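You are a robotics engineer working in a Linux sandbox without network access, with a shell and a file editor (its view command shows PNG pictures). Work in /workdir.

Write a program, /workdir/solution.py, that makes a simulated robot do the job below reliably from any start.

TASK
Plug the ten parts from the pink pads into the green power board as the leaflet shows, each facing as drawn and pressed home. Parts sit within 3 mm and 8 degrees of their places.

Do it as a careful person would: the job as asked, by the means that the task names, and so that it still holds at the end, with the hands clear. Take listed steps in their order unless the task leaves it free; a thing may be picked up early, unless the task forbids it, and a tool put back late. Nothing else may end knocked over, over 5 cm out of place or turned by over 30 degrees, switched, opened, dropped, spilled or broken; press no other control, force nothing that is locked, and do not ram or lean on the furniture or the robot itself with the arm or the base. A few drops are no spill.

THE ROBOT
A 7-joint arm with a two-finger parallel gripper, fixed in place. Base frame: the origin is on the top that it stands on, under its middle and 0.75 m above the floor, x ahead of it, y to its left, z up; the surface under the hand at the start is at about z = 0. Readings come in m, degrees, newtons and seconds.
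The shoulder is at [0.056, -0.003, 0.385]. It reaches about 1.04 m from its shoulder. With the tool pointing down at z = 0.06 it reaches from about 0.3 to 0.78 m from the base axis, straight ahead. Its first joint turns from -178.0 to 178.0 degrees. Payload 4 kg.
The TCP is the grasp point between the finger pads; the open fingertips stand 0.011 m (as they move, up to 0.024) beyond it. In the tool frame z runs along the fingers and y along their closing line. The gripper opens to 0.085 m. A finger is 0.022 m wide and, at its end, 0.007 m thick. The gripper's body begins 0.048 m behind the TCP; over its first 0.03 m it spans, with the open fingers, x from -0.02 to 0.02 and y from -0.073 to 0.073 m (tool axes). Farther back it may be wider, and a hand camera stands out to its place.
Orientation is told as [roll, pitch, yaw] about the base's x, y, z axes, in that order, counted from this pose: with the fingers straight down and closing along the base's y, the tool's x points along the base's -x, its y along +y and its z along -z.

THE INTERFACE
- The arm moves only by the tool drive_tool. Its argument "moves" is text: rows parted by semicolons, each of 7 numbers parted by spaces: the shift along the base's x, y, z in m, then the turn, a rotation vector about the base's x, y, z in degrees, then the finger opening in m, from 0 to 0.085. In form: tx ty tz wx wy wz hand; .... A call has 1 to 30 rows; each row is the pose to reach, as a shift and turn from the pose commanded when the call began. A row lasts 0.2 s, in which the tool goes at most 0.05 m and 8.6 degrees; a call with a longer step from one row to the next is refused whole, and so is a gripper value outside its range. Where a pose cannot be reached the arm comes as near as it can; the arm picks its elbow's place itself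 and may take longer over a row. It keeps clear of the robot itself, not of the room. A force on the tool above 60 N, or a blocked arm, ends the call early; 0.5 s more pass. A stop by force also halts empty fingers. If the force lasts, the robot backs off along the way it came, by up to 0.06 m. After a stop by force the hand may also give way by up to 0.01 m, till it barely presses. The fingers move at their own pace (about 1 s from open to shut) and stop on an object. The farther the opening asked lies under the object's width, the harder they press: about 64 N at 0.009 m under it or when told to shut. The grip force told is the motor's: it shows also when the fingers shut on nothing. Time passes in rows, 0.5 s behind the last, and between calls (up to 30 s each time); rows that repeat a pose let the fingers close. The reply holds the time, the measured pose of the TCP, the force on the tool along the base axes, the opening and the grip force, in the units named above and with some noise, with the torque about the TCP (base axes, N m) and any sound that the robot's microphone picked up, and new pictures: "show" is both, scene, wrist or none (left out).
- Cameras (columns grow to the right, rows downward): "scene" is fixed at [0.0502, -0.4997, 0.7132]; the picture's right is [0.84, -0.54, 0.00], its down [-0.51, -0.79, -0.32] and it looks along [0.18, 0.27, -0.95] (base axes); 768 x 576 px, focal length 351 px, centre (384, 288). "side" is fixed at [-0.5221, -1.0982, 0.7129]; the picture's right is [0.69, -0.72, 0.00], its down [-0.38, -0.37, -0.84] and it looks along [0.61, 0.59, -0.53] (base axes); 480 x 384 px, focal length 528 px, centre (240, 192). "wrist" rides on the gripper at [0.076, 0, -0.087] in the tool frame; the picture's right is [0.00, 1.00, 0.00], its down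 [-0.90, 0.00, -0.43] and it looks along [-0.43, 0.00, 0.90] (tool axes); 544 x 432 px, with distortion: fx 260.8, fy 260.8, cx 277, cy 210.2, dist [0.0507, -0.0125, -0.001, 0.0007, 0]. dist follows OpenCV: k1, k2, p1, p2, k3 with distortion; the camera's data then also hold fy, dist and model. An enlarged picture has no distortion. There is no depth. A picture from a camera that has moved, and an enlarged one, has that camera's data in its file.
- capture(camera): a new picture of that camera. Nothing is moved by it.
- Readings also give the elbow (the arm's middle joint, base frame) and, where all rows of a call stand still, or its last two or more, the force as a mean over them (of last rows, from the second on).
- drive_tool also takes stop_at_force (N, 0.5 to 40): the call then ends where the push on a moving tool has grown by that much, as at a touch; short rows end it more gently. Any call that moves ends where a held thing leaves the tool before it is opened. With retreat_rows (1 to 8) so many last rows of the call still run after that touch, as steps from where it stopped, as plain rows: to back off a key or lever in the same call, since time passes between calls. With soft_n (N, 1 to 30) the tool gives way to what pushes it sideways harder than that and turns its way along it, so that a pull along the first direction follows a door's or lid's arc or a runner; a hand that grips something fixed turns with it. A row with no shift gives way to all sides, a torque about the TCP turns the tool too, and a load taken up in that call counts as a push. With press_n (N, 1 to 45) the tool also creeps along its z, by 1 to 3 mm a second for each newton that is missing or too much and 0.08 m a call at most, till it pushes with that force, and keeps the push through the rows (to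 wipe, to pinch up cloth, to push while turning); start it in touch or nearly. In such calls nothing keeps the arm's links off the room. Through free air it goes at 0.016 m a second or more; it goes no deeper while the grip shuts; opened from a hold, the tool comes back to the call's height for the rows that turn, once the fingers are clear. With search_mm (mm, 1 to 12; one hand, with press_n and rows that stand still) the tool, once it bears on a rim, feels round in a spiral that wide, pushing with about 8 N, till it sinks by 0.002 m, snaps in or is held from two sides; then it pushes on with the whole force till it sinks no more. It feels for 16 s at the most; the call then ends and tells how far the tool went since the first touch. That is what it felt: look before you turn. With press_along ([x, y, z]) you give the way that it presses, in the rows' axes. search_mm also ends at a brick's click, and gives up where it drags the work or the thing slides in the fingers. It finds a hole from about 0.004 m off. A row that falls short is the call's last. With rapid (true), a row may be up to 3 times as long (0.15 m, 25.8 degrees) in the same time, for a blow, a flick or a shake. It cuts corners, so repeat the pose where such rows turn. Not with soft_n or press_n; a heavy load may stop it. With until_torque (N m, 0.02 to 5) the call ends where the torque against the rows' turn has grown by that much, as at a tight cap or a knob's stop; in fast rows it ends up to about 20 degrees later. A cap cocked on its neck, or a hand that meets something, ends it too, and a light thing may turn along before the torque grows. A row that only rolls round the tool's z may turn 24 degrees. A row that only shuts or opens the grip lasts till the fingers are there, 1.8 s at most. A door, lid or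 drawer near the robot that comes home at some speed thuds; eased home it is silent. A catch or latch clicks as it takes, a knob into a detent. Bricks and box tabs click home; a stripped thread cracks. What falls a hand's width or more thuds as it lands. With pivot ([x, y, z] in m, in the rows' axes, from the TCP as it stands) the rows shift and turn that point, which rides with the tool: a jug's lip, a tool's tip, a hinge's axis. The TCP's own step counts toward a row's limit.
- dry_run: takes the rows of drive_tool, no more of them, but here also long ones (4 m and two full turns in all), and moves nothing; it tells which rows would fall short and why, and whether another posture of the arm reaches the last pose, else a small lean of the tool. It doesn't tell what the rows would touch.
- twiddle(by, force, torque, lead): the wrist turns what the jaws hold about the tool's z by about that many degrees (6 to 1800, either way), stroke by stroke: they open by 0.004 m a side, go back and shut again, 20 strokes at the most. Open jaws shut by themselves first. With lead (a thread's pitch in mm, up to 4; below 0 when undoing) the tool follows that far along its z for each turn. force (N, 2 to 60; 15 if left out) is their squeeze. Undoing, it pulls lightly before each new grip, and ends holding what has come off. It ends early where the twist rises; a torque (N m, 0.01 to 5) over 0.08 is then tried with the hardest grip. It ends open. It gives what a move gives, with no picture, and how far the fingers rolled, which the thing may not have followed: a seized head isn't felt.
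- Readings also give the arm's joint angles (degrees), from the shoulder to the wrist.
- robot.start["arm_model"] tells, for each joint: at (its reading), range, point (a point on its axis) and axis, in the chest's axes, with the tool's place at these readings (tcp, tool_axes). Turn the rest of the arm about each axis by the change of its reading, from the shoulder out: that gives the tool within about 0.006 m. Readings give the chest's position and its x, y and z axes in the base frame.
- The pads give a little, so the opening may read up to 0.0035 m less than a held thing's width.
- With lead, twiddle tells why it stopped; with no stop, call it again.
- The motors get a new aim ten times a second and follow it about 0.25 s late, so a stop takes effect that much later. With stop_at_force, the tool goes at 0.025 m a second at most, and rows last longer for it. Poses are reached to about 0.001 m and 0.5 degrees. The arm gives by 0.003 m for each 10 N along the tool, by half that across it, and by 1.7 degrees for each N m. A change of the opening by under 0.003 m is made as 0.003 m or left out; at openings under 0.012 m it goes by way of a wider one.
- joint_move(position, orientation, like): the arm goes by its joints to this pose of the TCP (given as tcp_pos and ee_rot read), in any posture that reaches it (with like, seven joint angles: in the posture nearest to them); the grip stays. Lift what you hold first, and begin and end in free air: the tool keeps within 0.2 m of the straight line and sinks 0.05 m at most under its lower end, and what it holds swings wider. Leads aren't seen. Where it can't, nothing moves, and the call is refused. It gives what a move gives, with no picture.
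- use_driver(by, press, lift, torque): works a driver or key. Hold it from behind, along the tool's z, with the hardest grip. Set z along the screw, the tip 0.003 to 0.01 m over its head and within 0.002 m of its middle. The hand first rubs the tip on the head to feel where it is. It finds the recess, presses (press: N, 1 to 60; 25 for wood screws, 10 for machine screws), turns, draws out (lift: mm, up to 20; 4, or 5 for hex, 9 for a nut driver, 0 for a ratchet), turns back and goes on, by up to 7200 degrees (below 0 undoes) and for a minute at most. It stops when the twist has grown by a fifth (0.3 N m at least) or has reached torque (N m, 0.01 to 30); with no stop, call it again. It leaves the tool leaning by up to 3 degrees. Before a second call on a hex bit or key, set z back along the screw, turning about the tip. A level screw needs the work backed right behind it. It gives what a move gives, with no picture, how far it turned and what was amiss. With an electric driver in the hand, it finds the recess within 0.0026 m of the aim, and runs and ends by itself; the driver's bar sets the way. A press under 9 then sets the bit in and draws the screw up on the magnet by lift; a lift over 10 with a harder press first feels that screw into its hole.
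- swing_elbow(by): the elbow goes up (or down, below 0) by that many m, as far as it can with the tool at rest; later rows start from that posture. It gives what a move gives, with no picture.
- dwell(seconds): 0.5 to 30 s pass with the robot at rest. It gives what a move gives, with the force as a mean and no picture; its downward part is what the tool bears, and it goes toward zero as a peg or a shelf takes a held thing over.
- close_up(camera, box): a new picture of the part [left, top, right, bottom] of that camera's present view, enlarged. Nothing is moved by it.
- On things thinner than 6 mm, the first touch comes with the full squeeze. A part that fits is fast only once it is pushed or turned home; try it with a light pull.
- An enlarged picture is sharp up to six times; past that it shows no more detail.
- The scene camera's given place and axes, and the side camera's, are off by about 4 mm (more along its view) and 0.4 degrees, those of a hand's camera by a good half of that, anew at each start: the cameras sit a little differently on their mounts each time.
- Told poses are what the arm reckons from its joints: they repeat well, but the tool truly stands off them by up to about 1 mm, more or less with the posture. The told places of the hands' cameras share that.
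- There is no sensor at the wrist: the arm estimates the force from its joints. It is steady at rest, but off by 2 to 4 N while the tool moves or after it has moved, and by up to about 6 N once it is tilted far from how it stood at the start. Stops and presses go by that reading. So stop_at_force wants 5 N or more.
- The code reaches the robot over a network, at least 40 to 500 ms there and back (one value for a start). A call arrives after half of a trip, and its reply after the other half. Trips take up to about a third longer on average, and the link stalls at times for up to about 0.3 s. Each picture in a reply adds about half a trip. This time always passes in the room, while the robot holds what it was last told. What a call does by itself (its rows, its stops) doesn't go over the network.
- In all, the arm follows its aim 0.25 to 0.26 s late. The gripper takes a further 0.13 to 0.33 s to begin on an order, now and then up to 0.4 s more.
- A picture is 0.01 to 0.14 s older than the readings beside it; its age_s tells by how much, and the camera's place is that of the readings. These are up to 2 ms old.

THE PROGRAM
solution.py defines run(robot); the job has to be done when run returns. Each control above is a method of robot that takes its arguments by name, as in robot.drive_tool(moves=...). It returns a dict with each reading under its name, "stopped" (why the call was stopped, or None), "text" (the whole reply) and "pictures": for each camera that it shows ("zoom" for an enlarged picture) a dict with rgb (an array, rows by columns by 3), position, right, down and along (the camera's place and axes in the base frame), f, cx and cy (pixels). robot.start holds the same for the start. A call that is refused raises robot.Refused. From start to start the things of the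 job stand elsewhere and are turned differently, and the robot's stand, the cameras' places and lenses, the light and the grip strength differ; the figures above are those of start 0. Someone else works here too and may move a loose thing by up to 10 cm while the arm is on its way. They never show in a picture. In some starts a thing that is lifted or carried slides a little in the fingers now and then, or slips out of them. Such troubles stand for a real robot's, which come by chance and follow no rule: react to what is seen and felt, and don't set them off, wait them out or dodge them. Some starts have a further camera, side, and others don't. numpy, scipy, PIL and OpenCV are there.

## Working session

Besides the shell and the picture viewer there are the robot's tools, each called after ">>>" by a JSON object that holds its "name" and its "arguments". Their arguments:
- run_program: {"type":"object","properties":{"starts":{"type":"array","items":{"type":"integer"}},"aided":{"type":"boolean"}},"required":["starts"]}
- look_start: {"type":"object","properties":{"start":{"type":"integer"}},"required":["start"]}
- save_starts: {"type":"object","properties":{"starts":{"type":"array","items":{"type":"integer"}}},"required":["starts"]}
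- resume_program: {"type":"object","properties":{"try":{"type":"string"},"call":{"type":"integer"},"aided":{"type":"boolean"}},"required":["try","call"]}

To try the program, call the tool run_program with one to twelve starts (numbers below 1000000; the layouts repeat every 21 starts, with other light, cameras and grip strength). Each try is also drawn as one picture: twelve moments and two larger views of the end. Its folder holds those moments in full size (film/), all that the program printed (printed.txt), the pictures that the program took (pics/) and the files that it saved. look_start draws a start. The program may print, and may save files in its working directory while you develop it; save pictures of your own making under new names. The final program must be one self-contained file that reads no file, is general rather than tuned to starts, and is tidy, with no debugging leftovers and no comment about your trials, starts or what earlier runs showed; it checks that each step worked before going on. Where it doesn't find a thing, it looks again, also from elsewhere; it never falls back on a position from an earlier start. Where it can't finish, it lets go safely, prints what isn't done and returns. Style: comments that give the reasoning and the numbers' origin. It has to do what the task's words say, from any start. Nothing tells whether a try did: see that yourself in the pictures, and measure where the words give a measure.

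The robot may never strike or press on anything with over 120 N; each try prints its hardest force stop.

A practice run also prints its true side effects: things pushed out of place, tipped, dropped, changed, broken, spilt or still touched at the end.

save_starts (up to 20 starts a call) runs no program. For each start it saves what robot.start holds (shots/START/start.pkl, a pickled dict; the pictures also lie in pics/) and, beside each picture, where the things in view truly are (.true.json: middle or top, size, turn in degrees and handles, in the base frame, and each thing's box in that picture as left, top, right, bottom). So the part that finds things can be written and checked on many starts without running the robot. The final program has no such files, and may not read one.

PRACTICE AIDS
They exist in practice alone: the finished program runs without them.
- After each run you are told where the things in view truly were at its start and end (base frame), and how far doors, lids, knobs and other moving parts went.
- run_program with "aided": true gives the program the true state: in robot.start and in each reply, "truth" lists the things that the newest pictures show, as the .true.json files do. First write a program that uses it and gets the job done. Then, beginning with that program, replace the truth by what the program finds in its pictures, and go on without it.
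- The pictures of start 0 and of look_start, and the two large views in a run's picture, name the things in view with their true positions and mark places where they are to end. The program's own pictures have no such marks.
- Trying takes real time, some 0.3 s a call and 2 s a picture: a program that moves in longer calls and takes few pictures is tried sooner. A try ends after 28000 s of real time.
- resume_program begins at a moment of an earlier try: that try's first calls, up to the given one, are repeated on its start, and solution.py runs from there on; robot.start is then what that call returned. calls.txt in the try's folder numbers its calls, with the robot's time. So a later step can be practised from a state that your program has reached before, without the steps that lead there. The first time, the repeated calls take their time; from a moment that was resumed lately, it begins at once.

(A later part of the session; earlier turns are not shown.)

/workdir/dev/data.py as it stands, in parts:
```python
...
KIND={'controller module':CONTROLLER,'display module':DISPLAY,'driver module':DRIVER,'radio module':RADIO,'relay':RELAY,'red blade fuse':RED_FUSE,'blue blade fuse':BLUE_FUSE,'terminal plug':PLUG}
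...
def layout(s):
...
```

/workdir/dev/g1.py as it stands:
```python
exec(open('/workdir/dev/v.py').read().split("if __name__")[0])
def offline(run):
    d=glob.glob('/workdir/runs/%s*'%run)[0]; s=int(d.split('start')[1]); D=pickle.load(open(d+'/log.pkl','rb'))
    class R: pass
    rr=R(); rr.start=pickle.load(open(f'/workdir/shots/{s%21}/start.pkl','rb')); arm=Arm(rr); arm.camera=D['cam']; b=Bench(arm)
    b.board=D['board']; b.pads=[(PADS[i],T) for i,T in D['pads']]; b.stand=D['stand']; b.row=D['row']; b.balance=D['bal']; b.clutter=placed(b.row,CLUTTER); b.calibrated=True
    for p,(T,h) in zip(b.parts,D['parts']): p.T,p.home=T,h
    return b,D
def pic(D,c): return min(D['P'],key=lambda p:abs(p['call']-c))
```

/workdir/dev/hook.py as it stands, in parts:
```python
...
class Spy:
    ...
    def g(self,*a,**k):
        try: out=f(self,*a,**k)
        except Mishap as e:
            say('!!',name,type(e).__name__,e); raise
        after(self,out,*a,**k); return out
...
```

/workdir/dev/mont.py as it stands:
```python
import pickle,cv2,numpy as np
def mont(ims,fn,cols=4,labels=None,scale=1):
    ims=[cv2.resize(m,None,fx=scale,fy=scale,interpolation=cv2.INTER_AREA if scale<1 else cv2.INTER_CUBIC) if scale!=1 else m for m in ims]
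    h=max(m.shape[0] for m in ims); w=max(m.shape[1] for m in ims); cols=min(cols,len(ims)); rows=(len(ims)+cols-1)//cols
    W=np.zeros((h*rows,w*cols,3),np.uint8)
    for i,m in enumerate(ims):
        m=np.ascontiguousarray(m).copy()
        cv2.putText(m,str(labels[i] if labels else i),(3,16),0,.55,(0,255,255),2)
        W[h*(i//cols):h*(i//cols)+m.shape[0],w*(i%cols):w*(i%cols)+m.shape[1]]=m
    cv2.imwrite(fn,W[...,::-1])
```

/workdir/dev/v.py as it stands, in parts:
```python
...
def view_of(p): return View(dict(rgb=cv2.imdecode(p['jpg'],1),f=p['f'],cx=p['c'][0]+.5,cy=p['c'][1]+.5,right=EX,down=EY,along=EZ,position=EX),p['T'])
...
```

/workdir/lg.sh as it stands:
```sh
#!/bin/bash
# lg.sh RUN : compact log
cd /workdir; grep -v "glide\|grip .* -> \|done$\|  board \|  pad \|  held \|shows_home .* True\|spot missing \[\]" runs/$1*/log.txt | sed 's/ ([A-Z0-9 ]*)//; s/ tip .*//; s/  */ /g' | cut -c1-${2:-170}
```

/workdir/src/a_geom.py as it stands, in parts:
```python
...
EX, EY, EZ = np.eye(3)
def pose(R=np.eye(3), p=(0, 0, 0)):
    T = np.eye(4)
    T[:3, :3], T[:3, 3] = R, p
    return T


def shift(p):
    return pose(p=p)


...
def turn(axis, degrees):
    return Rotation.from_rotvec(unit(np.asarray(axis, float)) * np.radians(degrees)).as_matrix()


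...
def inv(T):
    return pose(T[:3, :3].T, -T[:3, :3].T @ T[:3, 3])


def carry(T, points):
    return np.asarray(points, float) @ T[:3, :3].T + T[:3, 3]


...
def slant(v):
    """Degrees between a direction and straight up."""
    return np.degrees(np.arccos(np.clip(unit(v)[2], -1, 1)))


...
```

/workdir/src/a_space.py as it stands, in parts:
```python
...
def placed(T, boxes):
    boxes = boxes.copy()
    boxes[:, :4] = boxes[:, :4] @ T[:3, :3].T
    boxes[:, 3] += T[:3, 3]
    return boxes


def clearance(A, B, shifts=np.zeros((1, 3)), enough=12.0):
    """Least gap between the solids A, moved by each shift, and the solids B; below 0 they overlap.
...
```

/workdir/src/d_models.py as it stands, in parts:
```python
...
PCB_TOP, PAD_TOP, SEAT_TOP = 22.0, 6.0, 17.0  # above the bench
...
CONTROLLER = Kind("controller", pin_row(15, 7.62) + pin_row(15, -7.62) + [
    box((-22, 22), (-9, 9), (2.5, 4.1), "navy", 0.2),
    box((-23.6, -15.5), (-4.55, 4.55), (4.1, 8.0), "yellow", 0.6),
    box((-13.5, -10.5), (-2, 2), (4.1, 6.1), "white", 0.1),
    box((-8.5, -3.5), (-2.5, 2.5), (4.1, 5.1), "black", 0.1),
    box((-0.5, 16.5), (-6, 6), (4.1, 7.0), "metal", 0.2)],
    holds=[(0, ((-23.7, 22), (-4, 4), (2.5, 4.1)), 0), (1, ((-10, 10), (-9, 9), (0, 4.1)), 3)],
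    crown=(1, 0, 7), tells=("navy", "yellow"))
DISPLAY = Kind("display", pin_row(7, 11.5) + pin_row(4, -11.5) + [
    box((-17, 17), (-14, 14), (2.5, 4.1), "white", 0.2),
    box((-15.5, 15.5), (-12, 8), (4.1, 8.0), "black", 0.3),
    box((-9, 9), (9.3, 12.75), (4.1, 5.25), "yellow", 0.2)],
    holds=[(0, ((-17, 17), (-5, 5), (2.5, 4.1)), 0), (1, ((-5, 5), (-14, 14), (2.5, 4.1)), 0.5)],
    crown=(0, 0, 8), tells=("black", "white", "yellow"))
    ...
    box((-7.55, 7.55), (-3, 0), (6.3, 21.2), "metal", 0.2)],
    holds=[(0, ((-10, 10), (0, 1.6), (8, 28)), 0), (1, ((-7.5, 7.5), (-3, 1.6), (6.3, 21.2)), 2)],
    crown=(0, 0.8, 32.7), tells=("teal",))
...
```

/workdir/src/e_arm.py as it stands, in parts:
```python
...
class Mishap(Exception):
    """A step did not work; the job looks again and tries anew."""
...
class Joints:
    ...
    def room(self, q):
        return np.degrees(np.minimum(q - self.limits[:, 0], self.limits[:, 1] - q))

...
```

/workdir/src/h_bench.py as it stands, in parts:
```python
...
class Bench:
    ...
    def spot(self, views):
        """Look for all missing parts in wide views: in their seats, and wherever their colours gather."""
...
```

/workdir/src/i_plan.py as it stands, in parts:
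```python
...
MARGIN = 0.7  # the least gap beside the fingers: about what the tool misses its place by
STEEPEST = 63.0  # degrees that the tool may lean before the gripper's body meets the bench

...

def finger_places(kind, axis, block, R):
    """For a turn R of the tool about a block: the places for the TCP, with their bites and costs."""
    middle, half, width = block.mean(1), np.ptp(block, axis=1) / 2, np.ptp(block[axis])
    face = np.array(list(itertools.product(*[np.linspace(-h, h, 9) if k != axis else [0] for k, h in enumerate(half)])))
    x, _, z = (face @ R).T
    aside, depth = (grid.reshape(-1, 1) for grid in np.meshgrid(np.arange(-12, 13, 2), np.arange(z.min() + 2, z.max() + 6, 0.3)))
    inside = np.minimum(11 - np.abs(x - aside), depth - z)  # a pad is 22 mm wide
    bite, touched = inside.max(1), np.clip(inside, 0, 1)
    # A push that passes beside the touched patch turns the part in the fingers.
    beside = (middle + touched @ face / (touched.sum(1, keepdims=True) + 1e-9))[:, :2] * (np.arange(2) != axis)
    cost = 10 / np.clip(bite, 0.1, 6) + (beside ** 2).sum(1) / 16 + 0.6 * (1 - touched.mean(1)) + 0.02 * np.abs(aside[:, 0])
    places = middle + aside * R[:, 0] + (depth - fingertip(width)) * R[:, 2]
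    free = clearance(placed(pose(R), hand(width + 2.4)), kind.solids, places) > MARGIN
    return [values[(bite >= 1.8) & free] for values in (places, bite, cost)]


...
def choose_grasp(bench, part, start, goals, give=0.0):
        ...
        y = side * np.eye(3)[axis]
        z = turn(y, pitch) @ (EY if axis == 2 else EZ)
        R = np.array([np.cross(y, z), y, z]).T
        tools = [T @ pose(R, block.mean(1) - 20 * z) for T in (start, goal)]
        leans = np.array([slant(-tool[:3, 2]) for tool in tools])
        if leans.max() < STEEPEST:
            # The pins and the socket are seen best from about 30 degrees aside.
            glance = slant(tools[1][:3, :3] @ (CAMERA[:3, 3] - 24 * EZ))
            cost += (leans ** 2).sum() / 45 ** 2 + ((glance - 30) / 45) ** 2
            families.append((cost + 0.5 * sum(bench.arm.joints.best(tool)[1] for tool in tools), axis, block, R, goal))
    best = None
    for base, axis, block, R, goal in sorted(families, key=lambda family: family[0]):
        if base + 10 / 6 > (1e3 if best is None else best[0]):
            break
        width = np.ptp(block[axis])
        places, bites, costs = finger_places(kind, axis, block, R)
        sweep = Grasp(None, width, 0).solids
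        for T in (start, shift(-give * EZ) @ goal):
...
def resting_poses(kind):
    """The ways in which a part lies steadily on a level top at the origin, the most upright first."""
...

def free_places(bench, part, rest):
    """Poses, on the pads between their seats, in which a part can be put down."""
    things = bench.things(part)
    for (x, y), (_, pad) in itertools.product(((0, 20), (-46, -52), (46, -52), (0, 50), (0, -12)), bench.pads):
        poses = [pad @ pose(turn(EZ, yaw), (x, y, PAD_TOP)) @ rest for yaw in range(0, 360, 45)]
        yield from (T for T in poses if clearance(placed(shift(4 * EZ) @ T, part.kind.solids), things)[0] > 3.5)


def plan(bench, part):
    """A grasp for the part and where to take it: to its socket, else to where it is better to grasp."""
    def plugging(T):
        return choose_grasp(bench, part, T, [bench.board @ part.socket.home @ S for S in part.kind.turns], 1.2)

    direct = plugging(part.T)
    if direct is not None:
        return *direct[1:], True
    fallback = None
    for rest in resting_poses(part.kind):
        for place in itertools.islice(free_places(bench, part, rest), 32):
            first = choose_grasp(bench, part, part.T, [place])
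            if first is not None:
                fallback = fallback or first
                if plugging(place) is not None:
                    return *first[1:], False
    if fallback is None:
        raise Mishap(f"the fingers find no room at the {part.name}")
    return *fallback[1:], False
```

View /workdir/pics/m1.png

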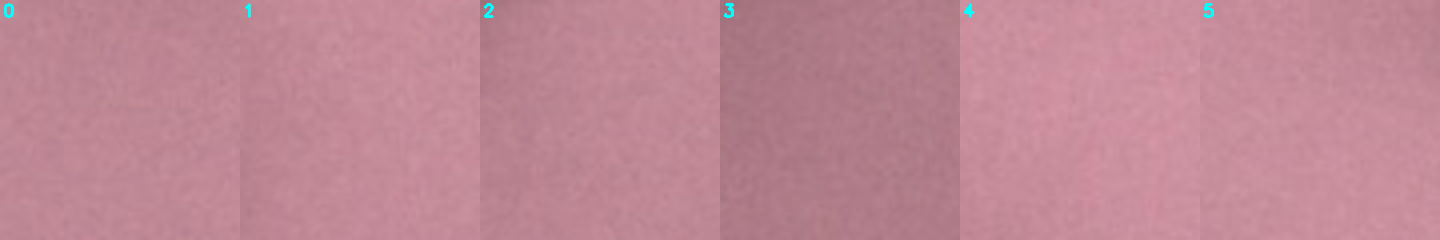

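```bash
cd /workdir && cat dev/v.py; ./lg.sh 038_start1 150 | sed -n '1,200p' | cut -c1-150 | grep -n -i "blue\|driver\|!!" | head -60
```

```text
# v.py run call... : show pictures (with overlay) taken at these calls; call suffix r = raw
exec(open('/workdir/dev/data.py').read())
K={k.name:k.shape for k in KIND.values()}; K['board']=BOARD
def view_of(p): return View(dict(rgb=cv2.imdecode(p['jpg'],1),f=p['f'],cx=p['c'][0]+.5,cy=p['c'][1]+.5,right=EX,down=EY,along=EZ,position=EX),p['T'])
if __name__=='__main__':
    d=glob.glob('/workdir/runs/%s*'%sys.argv[1])[0]; D=pickle.load(open(d+'/log.pkl','rb')); ims=[]
    for a in sys.argv[2:]:
        c=int(a.rstrip('r')); p=min(D['P'],key=lambda p:abs(p['call']-c)); v=view_of(p); im=v.rgb.copy()
        if not a.endswith('r'):
            for n,T in p['items']: draw(v,K[n],T,img=im)
        ims.append(im)
    mont(ims,'pics/m1.png',2 if len(ims)<5 else 3)
2:[32] spot missing ['driver']
9:[121] inspect driver True 0.75/0.80 [152.7,-92.0,18.1]
10:[122] PLAN driver at [152.7,-92.0,18.1] tilt0 dir w11.0 bite6.2 ax0 lean 30/30 camup
11:[170] PUSH driver (-0.7,0.5)6.7@3 6.0@7 4.3@9 3.8@14 (0.4,0.4)1.0@13 SNAP
13:[208] inspect driver True 0.59/0.73 [213.1,-186.3,14.9]
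14:[209] PLAN driver at [213.1,-186.3,14.9] tilt101 TWO w20.4 bite4.7 ax0 lean 19/19 camup
15:[237] inspect driver True 0.82/0.75 [197.5,-111.9,15.3]
16:[238] PLAN driver at [197.5,-111.9,15.3] tilt101 dir w11.0 bite4.2 ax0 lean 56/45 camdn
17:[271] PUSH driver (0.3,0.4)5.9@1 5.0@5 4.0@8 3.1@12 2.1@15 1.5@19 1.0@24 0.6@28 -0.4@32 -0.9@36 -1.2@41 -1.5@46 -1.9@51 no 51
18:[272] !! watch_part Unseen the driver does not show in the fingers as it should
19:[272] !! insert Unseen the driver does not show in the fingers as it should
20:[273] !! travel Slipped the part slipped out of the fingers
21:[273] !! put_down Slipped the part slipped out of the fingers
24:[303] spot missing ['driver']
25:[308] spot missing ['driver']
26:[313] spot missing ['driver']
27:[318] spot missing ['driver']
28:[327] spot missing ['driver']
29:[335] spot missing ['driver']
30:[340] spot missing ['driver']
31:[346] spot missing ['driver']
32:[352] spot missing ['driver']
33:[357] spot missing ['driver']
34:[363] spot missing ['driver']
46:[534] inspect blue fuse True 0.73/0.84 [412.5,-367.5,2.3]
47:[535] PLAN blue fuse at [412.5,-367.5,2.3] tilt88 TWO w19.1 bite2.8 ax0 lean 23/21 camdn
48:[550] !! travel Slipped the part slipped out of the fingers
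49:[550] !! put_down Slipped the part slipped out of the fingers
52:[577] spot missing ['driver', 'blue fuse (15 A)']
53:[582] spot missing ['driver', 'blue fuse (15 A)']
54:[587] spot missing ['driver', 'blue fuse (15 A)']
55:[592] spot missing ['driver', 'blue fuse (15 A)']
56:[600] spot missing ['driver', 'blue fuse (15 A)']
57:[609] inspect blue fuse False 0.13/0.27 [482.4,-163.5,14.2]
58:[609] spot missing ['blue fuse']
59:[614] spot missing ['blue fuse']
60:[620] spot missing ['blue fuse']
61:[626] spot missing ['blue fuse']
62:[631] spot missing ['blue fuse']
63:[637] spot missing ['blue fuse']
73:[782] inspect driver True 0.48/0.79 [278.4,-248.6,31.1]
74:[799] PUSH driver (0.8,-0.1)-0.5@10 -0.6@16 -0.7@21 -0.8@27 -0.8@33 -0.9@39 -0.9@45 -1.0@51 no 51
75:[806] inspect driver True 0.48/0.80 [278.6,-249.0,30.7]
77:[837] inspect blue fuse True 0.13/0.78 [464.3,-374.3,18.0]
78:[838] PLAN blue fuse at [464.3,-374.3,18.0] tilt180 TWO w19.1 bite6.5 ax0 lean 0/0 camup
79:[861] inspect blue fuse True 0.15/0.75 [501.9,-409.3,18.4]
80:[862] PLAN blue fuse at [501.9,-409.3,18.4] tilt180 TWO w19.1 bite6.5 ax0 lean 0/0 camup
81:[891] inspect blue fuse True 0.16/0.76 [502.1,-409.5,18.6]
82:[892] PLAN blue fuse at [502.1,-409.5,18.6] tilt180 TWO w19.1 bite6.8 ax0 lean 0/0 camup
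83:[914] inspect blue fuse True 0.16/0.76 [501.3,-410.6,18.7]
84:[915] PLAN blue fuse at [501.3,-410.6,18.7] tilt180 TWO w19.1 bite6.8 ax0 lean 0/0 camup
85:[940] inspect blue fuse True 0.15/0.76 [501.1,-410.3,18.7]
86:[941] PLAN blue fuse at [501.1,-410.3,18.7] tilt180 TWO w19.1 bite6.8 ax0 lean 0/0 camup
87:[966] inspect blue fuse True 0.16/0.76 [501.2,-409.7,18.6]
88:[967] PLAN blue fuse at [501.2,-409.7,18.6] tilt180 TWO w19.1 bite6.8 ax0 lean 0/0 camup
89:[996] inspect blue fuse True 0.15/0.76 [502.3,-410.2,18.6]
90:[997] PLAN blue fuse at [502.3,-410.2,18.6] tilt180 TWO w19.1 bite6.8 ax0 lean 0/0 camup
91:[1018] inspect blue fuse True 0.16/0.76 [501.6,-410.2,18.8]
92:[1019] PLAN blue fuse at [501.6,-410.2,18.8] tilt180 TWO w19.1 bite6.8 ax0 lean 0/0 camup
94:[1064] inspect blue fuse True 0.03/0.74 [501.3,-410.4,18.7]
```

```bash
cd /workdir && for d in runs/0[23]*; do [ -f $d/log.txt ] && echo "$d $(grep -c 'PLAN' $d/log.txt) plans; $(grep '!! \(travel\|glide\|watch_part\|grip\) Slipped' $d/log.txt | awk '{print $1$3}' | tr '\n' ' ')"; done; ls runs/038_start1; grep -n -B2 -A2 "left the tool" runs/038_start1/calls.txt | cut -c1-260 | head -30
```

```text
runs/020_start0 0 plans; 
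runs/021_start0 7 plans; [257]travel 
runs/023_start2 4 plans; 
runs/024_start2 0 plans; 
runs/026_start2 0 plans; 
runs/027_start2 0 plans; 
runs/030_start2 16 plans; 
runs/037_start2 7 plans; 
runs/038_start0 36 plans; [146]watch_part [148]travel 
runs/038_start1 29 plans; [273]travel [550]travel 
calls.txt
film
film.png
log.pkl
log.txt
pics
printed.txt
solution.py
```

```bash
cd /workdir && cat dev/data.py dev/res.py dev/p1.py; ./lg.sh 038_start0 150 | head -30
```

```text
exec(open('/workdir/dev/lib.py').read())
KIND={'controller module':CONTROLLER,'display module':DISPLAY,'driver module':DRIVER,'radio module':RADIO,'relay':RELAY,'red blade fuse':RED_FUSE,'blue blade fuse':BLUE_FUSE,'terminal plug':PLUG}
RUNS={1:'012',3:'012',2:'013',4:'013',7:'013',8:'013',16:'013',17:'013'}
def load(s):
    L,tr,sc=pickle.load(open(f'/workdir/runs/{RUNS[s]}_start{s}/log.pkl','rb'))
    b=[x for x in tr if x['name']=='power board'][0]; T=pose(turn(EZ,b['yaw']),np.r_[np.array(b['centre'][:2])*1e3,22]); G=[]
    for l in L[:4]:
        v=View(l['z'],l['T0']@CAMERA); Tk,q=fit(BOARD,T,[v],(6,4,2.5,1.2,.6)); G.append((inv(v.T)@Tk,v.T))
    def res(x):
        X=nudged(np.eye(4),x[:6]); B=nudged(T,np.r_[x[6:8],0,0,0,x[8]])
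        return np.r_[np.ravel([difference(g[1]@X@g[0],B)/([.3]*3+[.003]*3) for g in G]),x[:6]/([2.5]*3+[.004]*3)]
    o=least_squares(res,np.zeros(9)); cam=CAMERA@nudged(np.eye(4),o.x[:6]); B=nudged(T,np.r_[o.x[6:8],0,0,0,o.x[8]])
    groups={}
    for l in L: groups.setdefault((l['tag'][0],tuple(l['tag'][1])),[]).append(View(l['z'],l['T0']@cam))
    px=[]
    for (n,c),V in groups.items():
        if n=='pad':
            for v in V:
                P=np.array(c)+np.dstack([*np.meshgrid(np.arange(-45,45,3.),np.arange(-45,45,3.)),np.full((30,30),-4.)]); px.append(sample(v.rgb,v.project(P)).reshape(-1,3))
    pink=np.median(np.concatenate(px),0)
    return groups,tr,np.array(PINK)/pink,B,o
def layout(s):
    seen={}
    for k in (s%21,s%21+21):
      for c in ['scene','wrist','side']:
        f=f'/workdir/shots/{k}/pics/000_{c}.true.json'
        if os.path.exists(f):
          for x in json.load(open(f))['things']:
            if 'size' in x: seen.setdefault((x['name'],tuple(np.round(x['centre'],2))),x)
    return list(seen.values())
def padpose(s,name):
    x=[x for x in layout(s) if x['name']==name]
    return pose(turn(EZ,x[0]['yaw']),np.r_[np.array(x[0]['centre'][:2])*1e3,0]) if x else None
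def resumed(robot,s,opening):
    st=pickle.load(open(f'/workdir/shots/{s}/start.pkl','rb'))
    class R: pass
    rr=R(); rr.start=st; arm=Arm(rr); arm.robot=robot; arm.note(robot.start); arm.aim=arm.T; arm.opening=opening
    return arm
def resumed_job(robot,run,opening):
    s=int(run.split('start')[1]); D=pickle.load(open(f'/workdir/runs/{run}/log.pkl','rb'))
    job=Job.__new__(Job); job.arm=arm=resumed(Spy(robot),s%21,opening); arm.camera=D['cam']; job.bench=b=Bench(arm); job.part=job.grasp=job.held=None
    b.board=D['board']; b.pads=[(PADS[i],T) for i,T in D['pads']]; b.stand=D['stand']; b.row=D['row']; b.balance=D['bal']; b.clutter=placed(b.row,CLUTTER); b.calibrated=True
    for p,(T,h) in zip(b.parts,D['parts']): p.T,p.home=T,h
    PB[0]=b.board
    return job
def held_job(robot,run,call,index,opening):
    job=resumed_job(robot,run,opening); b=job.bench; D=pickle.load(open(f'/workdir/runs/{run}/log.pkl','rb'))
    p=job.part=b.parts[index]
    for q in b.parts[index:]: q.home=False; q.T=None
    v=[v for v in D['P'] if v['tag']=='held' and v['call']<=call][-1]; job.held=inv(v['tool'])@v['items'][0][1]; job.grasp=Grasp(v['G'],opening+9,5)
    b.board=PB[0]=[v for v in D['P'] if v['tag']=='board' and v['call']<=call][-1]['items'][0][1]
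    return job
exec(open('/workdir/dev/data.py').read())
class A: pass
def fake(s):
    st=pickle.load(open(f'/workdir/shots/{s}/start.pkl','rb')); a=A(); a.joints=Joints(st); return a
def bench_from(d):
    s=int(d.split('start')[1])
    D=pickle.load(open(d+'/log.pkl','rb')); b=Bench(fake(s%21)); b.board=D['board']; b.pads=[(PADS[i],T) for i,T in D['pads']]; b.stand=D['stand']; b.row=D['row']; b.balance=D['bal']; b.clutter=placed(b.row,CLUTTER)
    return b,[View(p) for p,_,_ in D['V']],D
def tell(b,p,g,goal,direct):
    a,c=p.T@g.G,goal@g.G
    return '%-22s tilt%3.0f %s w%.1f bite%.1f ax%d lean %2.0f/%2.0f cam%s tip %s'%(p.name,slant(p.T[:3,2]),'dir' if direct else 'TWO',g.width,g.bite,np.abs(g.G[:3,1]).argmax(),slant(-a[:3,2]),slant(-c[:3,2]),'up' if c[2,0]>0 else 'dn',carry(g.G,fingertip(g.width)*EZ).round(1))
if __name__=='__main__':
  for d in sys.argv[1:]:
    b,V,D=bench_from(d); b.spot(V[9:13]); print(d)
    for p in b.parts:
        t=time.time()
        try: print(tell(b,p,*plan(b,p)),'%.1fs'%(time.time()-t))
        except Mishap as e: print(e,time.time()-t)
        p.home=True
[19] board [25.6,-424.9,22.0] -93.6
[35] inspect controller True 1.00/0.82 [82.4,-174.2,16.7]
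[36] PLAN controller at [82.4,-174.2,16.7] tilt0 TWO w18.0 bite2.2 ax1 lean 15/15 camup
[78] inspect controller True 0.92/0.79 [65.3,-641.5,11.7]
[79] PLAN controller at [65.3,-641.5,11.7] tilt0 dir w18.0 bite2.0 ax1 lean 0/0 camdn
[97] !! pick Mishap the fingers did not close on the controller as they should
[99] recovered
[113] board [25.9,-424.8,22.0] -93.6
[127] inspect controller True 0.95/0.83 [66.0,-641.7,11.9]
[128] PLAN controller at [66.0,-641.7,11.9] tilt0 dir w18.0 bite2.0 ax1 lean 0/0 camdn
[146] !! watch_part Slipped the controller is no longer in the fingers
[146] !! insert Slipped the controller is no longer in the fingers
[148] !! travel Slipped the part slipped out of the fingers
[148] !! put_down Slipped the part slipped out of the fingers
[150] recovered
[165] board [25.8,-424.8,22.0] -93.6
[181] inspect controller True 0.75/0.77 [39.1,-577.2,15.4]
[182] PLAN controller at [39.1,-577.2,15.4] tilt99 TWO w45.7 bite1.9 ax0 lean 26/55 camup
[221] inspect controller True 0.76/0.73 [-4.0,-589.8,13.1]
[222] PLAN controller at [-4.0,-589.8,13.1] tilt178 TWO w45.7 bite2.9 ax0 lean 2/2 camdn
[228] !! pick Mishap the fingers met something over the controller
[230] recovered
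[243] board [25.8,-424.8,22.0] -93.6
[254] spot missing ['relay']
[258] inspect controller True 0.75/0.69 [-3.6,-589.5,13.2]
[259] PLAN controller at [-3.6,-589.5,13.2] tilt178 TWO w18.0 bite4.6 ax1 lean 13/13 camup
[286] inspect controller True 0.70/0.74 [48.9,-204.1,13.5]
[287] PLAN controller at [48.9,-204.1,13.5] tilt178 TWO w18.0 bite5.0 ax1 lean 8/8 camup
[316] inspect controller True 0.71/0.71 [49.3,-204.1,13.4]
[317] PLAN controller at [49.3,-204.1,13.4] tilt178 TWO w18.0 bite5.0 ax1 lean 8/8 camup
```

```bash
cd /workdir && ./lg.sh 038_start1 150 | grep -i "PLAN" | head -14; cat > /tmp/t1.py <<'E'
exec(open('/workdir/dev/data.py').read())
for k in dict.fromkeys(KIND.values()):
    print(k.name,'body',k.body.round(1),[ (round(slant(T[:3,2])),T[2,:3].round(1).tolist()) for T in resting_poses(k)])
for s in range(21):
    print(s,[(x['name'][:7],np.round(np.array(x['size'])*1e3).astype(int).tolist(),round(x['centre'][2]*1e3)) for x in layout(s) if x['name'] in('display module','controller module')][:2])
E
python /tmp/t1.py; cat dev/lib.py | head -30
```

```text
[39] PLAN controller at [197.6,-60.8,17.1] tilt0 dir w45.7 bite6.0 ax0 lean 30/30 camup
[81] PLAN display at [286.8,-119.1,11.0] tilt41 dir w28.0 bite6.2 ax1 lean 26/15 camup
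[122] PLAN driver at [152.7,-92.0,18.1] tilt0 dir w11.0 bite6.2 ax0 lean 30/30 camup
[209] PLAN driver at [213.1,-186.3,14.9] tilt101 TWO w20.4 bite4.7 ax0 lean 19/19 camup
[238] PLAN driver at [197.5,-111.9,15.3] tilt101 dir w11.0 bite4.2 ax0 lean 56/45 camdn
[370] PLAN radio at [134.1,-143.8,18.2] tilt5 dir w4.6 bite10.8 ax1 lean 16/15 camup
[419] PLAN relay at [575.7,-376.4,10.2] tilt90 TWO w21.7 bite6.4 ax0 lean 18/5 camdn
[450] PLAN relay at [509.6,-401.3,13.7] tilt91 dir w21.7 bite7.2 ax0 lean 56/35 camdn
[493] PLAN relay at [552.5,-418.5,16.8] tilt0 dir w21.7 bite10.6 ax0 lean 5/5 camdn
[535] PLAN blue fuse at [412.5,-367.5,2.3] tilt88 TWO w19.1 bite2.8 ax0 lean 23/21 camdn
[644] PLAN red fuse at [514.1,-456.4,17.2] tilt0 dir w5.2 bite7.9 ax1 lean 5/5 camdn
[690] PLAN terminal plug at [468.9,-527.9,9.4] tilt90 TWO w20.8 bite5.9 ax0 lean 19/5 camup
[727] PLAN terminal plug at [504.8,-406.1,12.8] tilt90 dir w20.8 bite6.5 ax0 lean 55/35 camdn
[838] PLAN blue fuse at [464.3,-374.3,18.0] tilt180 TWO w19.1 bite6.5 ax0 lean 0/0 camup
controller body [-0.5  0.   3.6] [(0, [0.0, 0.0, 1.0]), (178, [-0.0, 0.0, -1.0])]
display body [ 0.  -0.8  4.8] [(0, [0.0, 0.0, 1.0]), (180, [0.0, 0.0, -1.0])]
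driver body [0.1 0.  5.5] [(0, [0.0, 0.0, 1.0]), (101, [0.0, 1.0, -0.2]), (101, [-0.0, -1.0, -0.2]), (104, [-1.0, 0.0, -0.2]), (131, [0.8, 0.0, -0.7]), (180, [0.0, 0.0, -1.0])]
radio body [ 0.  -0.1 15.1] [(90, [0.0, 1.0, 0.0]), (90, [-0.0, -1.0, 0.0])]
relay body [-0.7  0.  12.3] [(90, [1.0, 0.0, 0.0]), (90, [-0.0, 1.0, 0.0]), (90, [-1.0, 0.0, 0.0]), (90, [-0.0, -1.0, -0.0]), (180, [-0.0, 0.0, -1.0])]
red fuse body [0.  0.  6.2] [(86, [0.0, 1.0, 0.1]), (86, [-0.0, -1.0, 0.1]), (180, [0.0, 0.0, -1.0])]
blue fuse body [0.  0.  6.2] [(86, [0.0, 1.0, 0.1]), (86, [-0.0, -1.0, 0.1]), (180, [0.0, 0.0, -1.0])]
terminal plug body [0.  0.  5.7] [(90, [0.0, 1.0, 0.0]), (90, [-0.0, -1.0, 0.0]), (90, [1.0, 0.0, 0.0]), (90, [-1.0, 0.0, 0.0]), (180, [0.0, 0.0, -1.0])]
0 [('control', [46, 18, 14], 18), ('display', [34, 28, 14], 18)]
1 [('control', [46, 18, 14], 18), ('display', [34, 28, 14], 12)]
2 [('control', [46, 18, 14], 18), ('display', [34, 28, 14], 18)]
3 [('control', [46, 18, 14], 18), ('display', [34, 28, 14], 10)]
4 [('control', [46, 18, 14], 18), ('display', [34, 28, 14], 18)]
5 [('control', [46, 18, 14], 18), ('display', [34, 28, 14], 18)]
6 [('control', [46, 18, 14], 18), ('display', [34, 28, 14], 10)]
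7 [('control', [46, 18, 14], 18), ('display', [34, 28, 14], 15)]
8 [('control', [46, 18, 14], 18), ('display', [34, 28, 14], 18)]
9 [('control', [46, 18, 14], 18), ('display', [34, 28, 14], 12)]
10 [('control', [46, 18, 14], 18), ('display', [34, 28, 14], 18)]
11 [('control', [46, 18, 14], 18), ('display', [34, 28, 14], 18)]
12 [('control', [46, 18, 14], 18), ('display', [34, 28, 14], 18)]
13 [('control', [46, 18, 14], 18), ('display', [34, 28, 14], 18)]
14 [('control', [46, 18, 14], 18), ('display', [34, 28, 14], 18)]
15 [('control', [46, 18, 14], 18), ('display', [34, 28, 14], 10)]
16 [('control', [46, 18, 14], 18), ('display', [34, 28, 14], 18)]
17 [('control', [46, 18, 14], 18), ('display', [34, 28, 14], 12)]
18 [('control', [46, 18, 14], 18), ('display', [34, 28, 14], 18)]
19 [('control', [46, 18, 14], 18), ('display', [34, 28, 14], 18)]
20 [('control', [46, 18, 14], 18), ('display', [34, 28, 14], 18)]
import pickle,glob,json,sys,os,time
for _f in sorted(glob.glob('/workdir/src/[a-y]_*.py')): exec(compile(open(_f).read(),_f,'exec'))
exec(open('/workdir/dev/mont.py').read())
np.set_printoptions(precision=2,suppress=True,linewidth=170)
def draw(view,shape,T,others=(),img=None,blur=.2):
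    im=view.rgb.copy() if img is None else img
    m=Matches(shape,T,view,.6,others)
    if not len(m.points): return im
    g,w,met=m.gaps(T,blur)
    for p,k in zip(m.pixels,met):
        cv2.circle(im,(int(p[0]*16+.5),int(p[1]*16+.5)),18,(0,255,255) if k>.4 else (255,60,0),-1,cv2.LINE_AA,4)
    return im
def crop(im,view,T,shape,half=170):
    c=view.project(carry(T,shape.middle)).astype(int); im=cv2.copyMakeBorder(im,600,600,600,600,0); c=np.clip(c,-300,800)+600
    return im[c[1]-half:c[1]+half,c[0]-half:c[0]+half]
def calibrate(make,P,groups,free,reaches=(1.5,1,.6,.5,.4),pri=.02,verbose=True,pitch=1.):
    """groups: list of dict(T=object pose, views=[View], others=..). Each view gets own small pose offset."""
    P=dict(P)
    for reach in reaches:
        S=Shape(make(P),pitch); dS=[]
        for k in free:
            for e in (1e-3,-1e-3):
                Q=dict(P); Q[k]+=e; s=Shape(make(Q),pitch)
                if len(s.core)==len(S.core): break
            dS.append((s,e))
        n=len(free); nv=sum(len(g['views']) for g in groups); N=n+6*len(groups)+6*nv
        ms=[];iv=0
        for gi,g in enumerate(groups):
            g.setdefault('d',[np.zeros(6) for v in g['views']])
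            for vi,v in enumerate(g['views']):
```

```bash
cd /workdir && cp -r src keep/src_038 && python - <<'E'
s=open('src/i_plan.py').read()
i=s.index('def free_places')
s=s[:i]+'''def free_places(bench, part, rest):
    """Poses, on the pads between their seats, in which a part can be put down; the nearer pad first."""
    things, near = bench.things(part), bench.arm.T if part.T is None else part.T
    pads = sorted((T for _, T in bench.pads), key=lambda T: np.linalg.norm((T - near)[:2, 3]))
    for (x, y), pad in itertools.product(((0, 20), (-46, -52), (46, -52), (0, 50), (0, -12)), pads):
        poses = [pad @ pose(turn(EZ, yaw), (x, y, PAD_TOP)) @ rest for yaw in range(0, 360, 45)]
        yield from (T for T in poses if clearance(placed(shift(4 * EZ) @ T, part.kind.solids), things)[0] > 3.5)


def propped_places(bench, part):
    """Poses in which a flat part stands on a long edge with its face against a seat; alone it would fall over."""
    things, (_, edge, face) = bench.things(part), part.kind.shape.hi.max(0)
    for (pad, T), yaw, flip in itertools.product(bench.pads, range(0, 360, 90), (0, 180)):
        for kind, seat in pad.seats:
            side = (0, pad.SEAT_SIZES[kind][yaw % 180 == 0] / 2 + face + 1.5, PAD_TOP + edge - SEAT_TOP)
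            place = T @ seat @ pose(turn(EZ, yaw)) @ pose(turn(EY, flip) @ turn(EX, 90), side)
            if clearance(placed(shift(2 * EZ) @ place, part.kind.solids), things)[0] > 1:
                yield place


def stopovers(bench, part):
    """Where a part may be put down on its way, as lists of poses to let it go in.

    Where it lies steadily it may fall the last 8 mm, which leaves the fingers more room.
    """
    rests = resting_poses(part.kind)
    for rest in rests:
        if len(rests) == 2 and slant(rest[:3, 2]) > 170:  # a flat part, which lies only on its pins or its face
            yield from ([place] for place in propped_places(bench, part))
        yield from ([place, shift(8 * EZ) @ place] for place in free_places(bench, part, rest))


def plan(bench, part):
    """A grasp for the part and where to take it: to its socket, else to where it is better to grasp."""
    def plugging(T):
        return choose_grasp(bench, part, T, [bench.board @ part.socket.home @ S for S in part.kind.turns], 1.2)

    direct = plugging(part.T)
    least, best = (np.inf, None) if direct is None else (direct[0] - 2, (*direct[1:], True))  # a stopover costs 2
    for goals in stopovers(bench, part):
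        # A stopover from which it cannot be plugged in is worth the more, the more upright it leaves the part.
        onward = 50 + slant(goals[0][:3, 2]) / 5
        if least < GOOD or least < onward and slant(goals[0][:3, 2]) > 2 * STEEPEST:
            break
        first = choose_grasp(bench, part, part.T, goals)
        if first is not None:
            second = plugging(goals[0])
            cost = max(first[0] - GOOD, 0) + (onward if second is None else second[0])
            if cost < least:
                least, best = cost, (*first[1:], False)
    if best is None:
        raise Mishap(f"the fingers find no room at the {part.name}")
    return best
'''
s=s.replace('''STEEPEST = 63.0 ''','''GOOD = 7.0  # the cost of a grasp that leaves nothing to wish for
STEEPEST = 63.0 ''')
s=s.replace('''            cost += (leans ** 2).sum() / 45 ** 2 + ((glance - 30) / 45) ** 2
''','''            cost += (leans ** 2).sum() / 45 ** 2 + ((glance - 30) / 45) ** 2 + (goal[2, 3] - goals[0][2, 3]) / 4
''')
open('src/i_plan.py','w').write(s)
s=open('src/d_models.py').read()
s=s.replace('''(1, ((-7.5, 7.5), (-3, 1.6), (6.3, 21.2)), 2)],''','''(1, ((-7.5, 7.5), (-3, 1.6), (6.3, 21.2)), 2),
           (0, ((-7.55, 7.55), (-3, 0), (6.3, 21.2)), 3)],''')
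open('src/d_models.py','w').write(s)
E
cat > dev/p2.py <<'E'
exec(open('/workdir/dev/g1.py').read())
_cg=choose_grasp; CG=[]
def choose_grasp(*a,**k):
    o=_cg(*a,**k); CG.append(o); return o
def tell(p,g,goal,direct):
    a,c=p.T@g.G,goal@g.G; cost=[o[0] for o in CG if o and o[1] is g][0]
    return 't%.0f %s c%.1f b%.1f ax%d %.0f/%.0f%s'%(slant(p.T[:3,2]),'DIR' if direct else 'two',cost,g.bite,np.abs(g.G[:3,1]).argmax(),slant(-a[:3,2]),slant(-c[:3,2]),'' if direct else ' z%.0f'%(carry(goal,p.kind.shape.corners)[:,2].min()))
def chain(b,p):
    out=[]; t=time.time()
    for k in range(4):
        CG[:]=[]
        try: g,goal,d=plan(b,p)
        except Mishap as e: out.append('NOROOM'); break
        out.append(tell(p,g,goal,d))
        if d: break
        p.T=shift((6-carry(goal,p.kind.shape.corners)[:,2].min())*EZ)@goal
        if p.kind in(CONTROLLER,DISPLAY) and abs(slant(p.T[:3,2])-90)<1:
            foot=carry(p.T,(0,-np.sign(p.T[2,1])*p.kind.shape.hi[:,1].max(),4.1)); p.T=shift(foot)@pose(turn(np.cross(EZ,p.T[:3,2]),8))@shift(-foot)@p.T
    return ' | '.join(out)+' %.0fs'%(time.time()-t)
def initial(run):
    b,D=offline(run)
    for p in b.parts: p.home=False; p.T=None
    b.board=[v for v in D['P'] if v['tag']=='board'][0]['items'][0][1]
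    V=[view_of(p) for p in D['P'] if p['call']<=33][-4:]
    return b,D,V
if __name__=='__main__':
    for run in sys.argv[1:]:
        b,D,V=initial(run); b.spot(V); print(run)
        for p in b.parts:
            if p.T is not None: print('  %-10s'%p.kind.name,chain(b,p))
            p.home=True
E
(python dev/p2.py 038_start0 > /tmp/a.txt 2>&1 &  python dev/p2.py 038_start1 030_start2 > /tmp/b.txt 2>&1; wait); cat /tmp/a.txt /tmp/b.txt
```

```text
038_start0
  controller t1 two c10.5 b1.8 ax1 15/15 z6 | t0 DIR c1.8 b6.2 ax0 5/5 9s
  display    t1 DIR c2.0 b6.2 ax0 10/10 0s
  driver     t4 DIR c2.5 b9.4 ax1 2/5 0s
  driver     t1 DIR c3.2 b6.5 ax0 20/20 0s
  radio      t5 DIR c4.2 b10.4 ax1 10/10 0s
  relay      t1 DIR c2.1 b10.5 ax0 5/5 0s
  relay      t0 DIR c1.7 b11.0 ax0 0/0 0s
  blue fuse  t95 two c4.0 b3.8 ax0 14/1 z6 | t86 DIR c7.5 b2.8 ax0 61/25 22s
  red fuse   t19 DIR c1.9 b8.3 ax0 16/5 0s
  terminal plug t90 two c1.9 b9.2 ax0 1/0 z6 | t90 DIR c5.4 b6.5 ax0 55/35 0s
038_start1
  controller t0 DIR c6.5 b2.5 ax0 30/30 0s
  display    t41 DIR c3.4 b6.2 ax1 26/15 0s
  driver     t7 DIR c4.9 b5.9 ax0 33/35 0s
  driver     t100 two c3.3 b10.3 ax0 12/9 z6 | t101 DIR c7.0 b5.6 ax0 61/40 17s
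  radio      t9 DIR c4.6 b8.8 ax1 14/10 0s
  relay      t91 two c2.7 b6.6 ax0 17/5 z6 | t90 DIR c5.6 b7.9 ax0 55/35 4s
  relay      t1 DIR c2.0 b10.6 ax0 6/5 0s
  red fuse   t1 DIR c5.1 b7.9 ax1 4/5 0s
  terminal plug t89 two c2.8 b6.2 ax0 20/5 z6 | t90 DIR c5.3 b6.5 ax0 55/35 0s
030_start2
  controller t5 DIR c6.3 b4.1 ax0 45/50 0s
  display    t2 DIR c1.9 b6.2 ax0 12/10 0s
  driver     t4 DIR c2.5 b9.4 ax1 3/5 0s
  driver     t0 DIR c3.0 b6.5 ax0 15/15 0s
  radio      t1 DIR c2.4 b11.0 ax0 16/15 0s
  relay      t102 two c2.0 b9.2 ax0 13/5 z5 | t90 DIR c5.4 b6.8 ax0 50/40 12s
  relay      t0 DIR c1.7 b11.0 ax1 0/0 0s
  blue fuse  t88 two c3.7 b3.8 ax0 3/1 z5 | t86 DIR c6.6 b3.3 ax0 61/25 29s
  red fuse   t2 DIR c1.8 b8.6 ax0 2/0 0s
  terminal plug t82 DIR c4.4 b7.0 ax0 43/40 0s
```

```bash
cd /workdir && python - <<'E'
s=open('src/i_plan.py').read()
s=s.replace('''def finger_places(kind, axis, block, R):''','''def finger_places(kind, axis, block, R, pushing):''')
s=s.replace('''    aside, depth = (grid.reshape(-1, 1) for grid in np.meshgrid(np.arange(-12, 13, 2), np.arange(z.min() + 2, z.max() + 6, 0.3)))
''','''    most = 2 * round(x.max() / 2) + 8
    aside, depth = (grid.reshape(-1, 1) for grid in np.meshgrid(np.arange(-most, most + 1, 2),
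                                                                np.arange(z.min() + 2, z.max() + 6, 0.3)))
''')
s=s.replace('''    cost = 10 / np.clip(bite, 0.1, 6) + (beside ** 2).sum(1) / 16 + 0.6 * (1 - touched.mean(1)) + 0.02 * np.abs(aside[:, 0])
''','''    cost = (10 / np.clip(bite, 0.1, 6) + (beside ** 2).sum(1) / (16 if pushing else 400)
            + 0.6 * (1 - touched.mean(1)) + 0.02 * np.abs(aside[:, 0]))
''')
s=s.replace("finger_places(kind, axis, block, R)\n        sweep","finger_places(kind, axis, block, R, give > 0)\n        sweep")
open('src/i_plan.py','w').write(s)
s=open('src/d_models.py').read()
s=s.replace("(1, ((-10, 10), (-9, 9), (0, 4.1)), 3)],","(1, ((-21, 21), (-9, 9), (0, 4.1)), 3)],")
open('src/d_models.py','w').write(s)
E
cat > dev/p3.py <<'E'
exec(open('/workdir/dev/p2.py').read().split("if __name__")[0])
run=sys.argv[1]; b,D,V=initial(run); b.spot(V); T0=[p.T for p in b.parts]; rng=np.random.default_rng(int(sys.argv[2]))
if len(sys.argv)>3: print(chain(b,b.parts[0]))
for i,p in enumerate(b.parts):
    if i in(3,6,8): continue
    for k,q in enumerate(b.parts): q.home=k<i; q.T=T0[k]
    seen=set()
    for rest in resting_poses(p.kind):
        t=round(slant(rest[:3,2]))
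        if (t,abs(round(rest[2,0]))) in seen or t==0: continue
        seen.add((t,abs(round(rest[2,0]))))
        while 1:
            c=carry(b.row,(rng.uniform(-300,300),rng.uniform(-110,110),0)); p.T=None
            if c[1]>-150 and abs(c[0])<130: continue
            for z in (0,6,22):
                T=pose(turn(EZ,rng.uniform(0,360)),c+z*EZ)@rest; g=clearance(placed(shift(.3*EZ)@T,p.kind.solids),b.things())[0]
                g2=clearance(placed(shift(.3*EZ)@T,p.kind.solids),b.things())[0]
                if -1.5<g<.5: break
            else: continue
            break
        p.T=T; print('%-9s'%p.kind.name[:9],np.round(carry(inv(b.row),T[:3,3]))[:2],z,chain(b,p),flush=True)
E
(timeout 550 python dev/p3.py 038_start0 0 c > /tmp/a.txt 2>&1 &  timeout 550 python dev/p3.py 038_start1 1 > /tmp/b.txt 2>&1; wait); cat /tmp/a.txt /tmp/b.txt
```

```text
t1 two c10.8 b2.0 ax1 20/20 z6 | t0 DIR c1.8 b6.2 ax0 0/0 16s
controlle [248.  24.] 6 t178 two c5.8 b5.3 ax1 2/2 z6 | t178 two c6.3 b5.3 ax1 2/2 z6 | t178 two c4.2 b3.2 ax0 2/2 z6 | t178 two c4.2 b3.2 ax0 2/2 z6 180s
display   [137. -72.] 6 t180 two c6.6 b4.7 ax0 45/45 z6 | t98 two c8.2 b4.4 ax0 38/60 z14 | t0 DIR c2.3 b6.2 ax0 10/10 4s
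driver    [-126.  -18.] 0 t101 two c3.2 b6.5 ax0 16/16 z6 | t101 DIR c7.2 b5.6 ax0 61/40 56s
driver    [-229.   42.] 6 t104 two c7.7 b8.0 ax1 44/60 z14 | t0 DIR c2.4 b10.1 ax1 0/0 10s
driver    [-69. 114.] 0 t131 two c2.7 b9.3 ax1 9/9 z6 | t131 two c3.0 b8.6 ax1 19/19 z6 | t131 two c3.0 b8.6 ax1 19/19 z6 | t131 two c3.0 b8.6 ax1 19/19 z6 238s
controlle [ 7. 99.] 0 t178 two c5.6 b5.0 ax1 2/2 z6 | t178 two c4.2 b3.2 ax0 2/2 z6 | t178 two c4.2 b3.2 ax0 2/2 z6 | t178 two c4.2 b3.2 ax0 2/2 z6 114s
display   [269. -42.] 6 t180 two c4.9 b3.1 ax1 15/15 z6 | t180 two c3.0 b3.8 ax0 0/0 z6 | t180 two c3.0 b3.8 ax0 0/0 z6 | t180 two c3.0 b3.8 ax0 0/0 z6 85s
driver    [-50.   8.] 22 NOROOM 144s
driver    [-102.   58.] 22 t104 two c12.6 b2.4 ax1 44/60 z14 | t0 DIR c2.3 b10.1 ax1 0/0 43s
```

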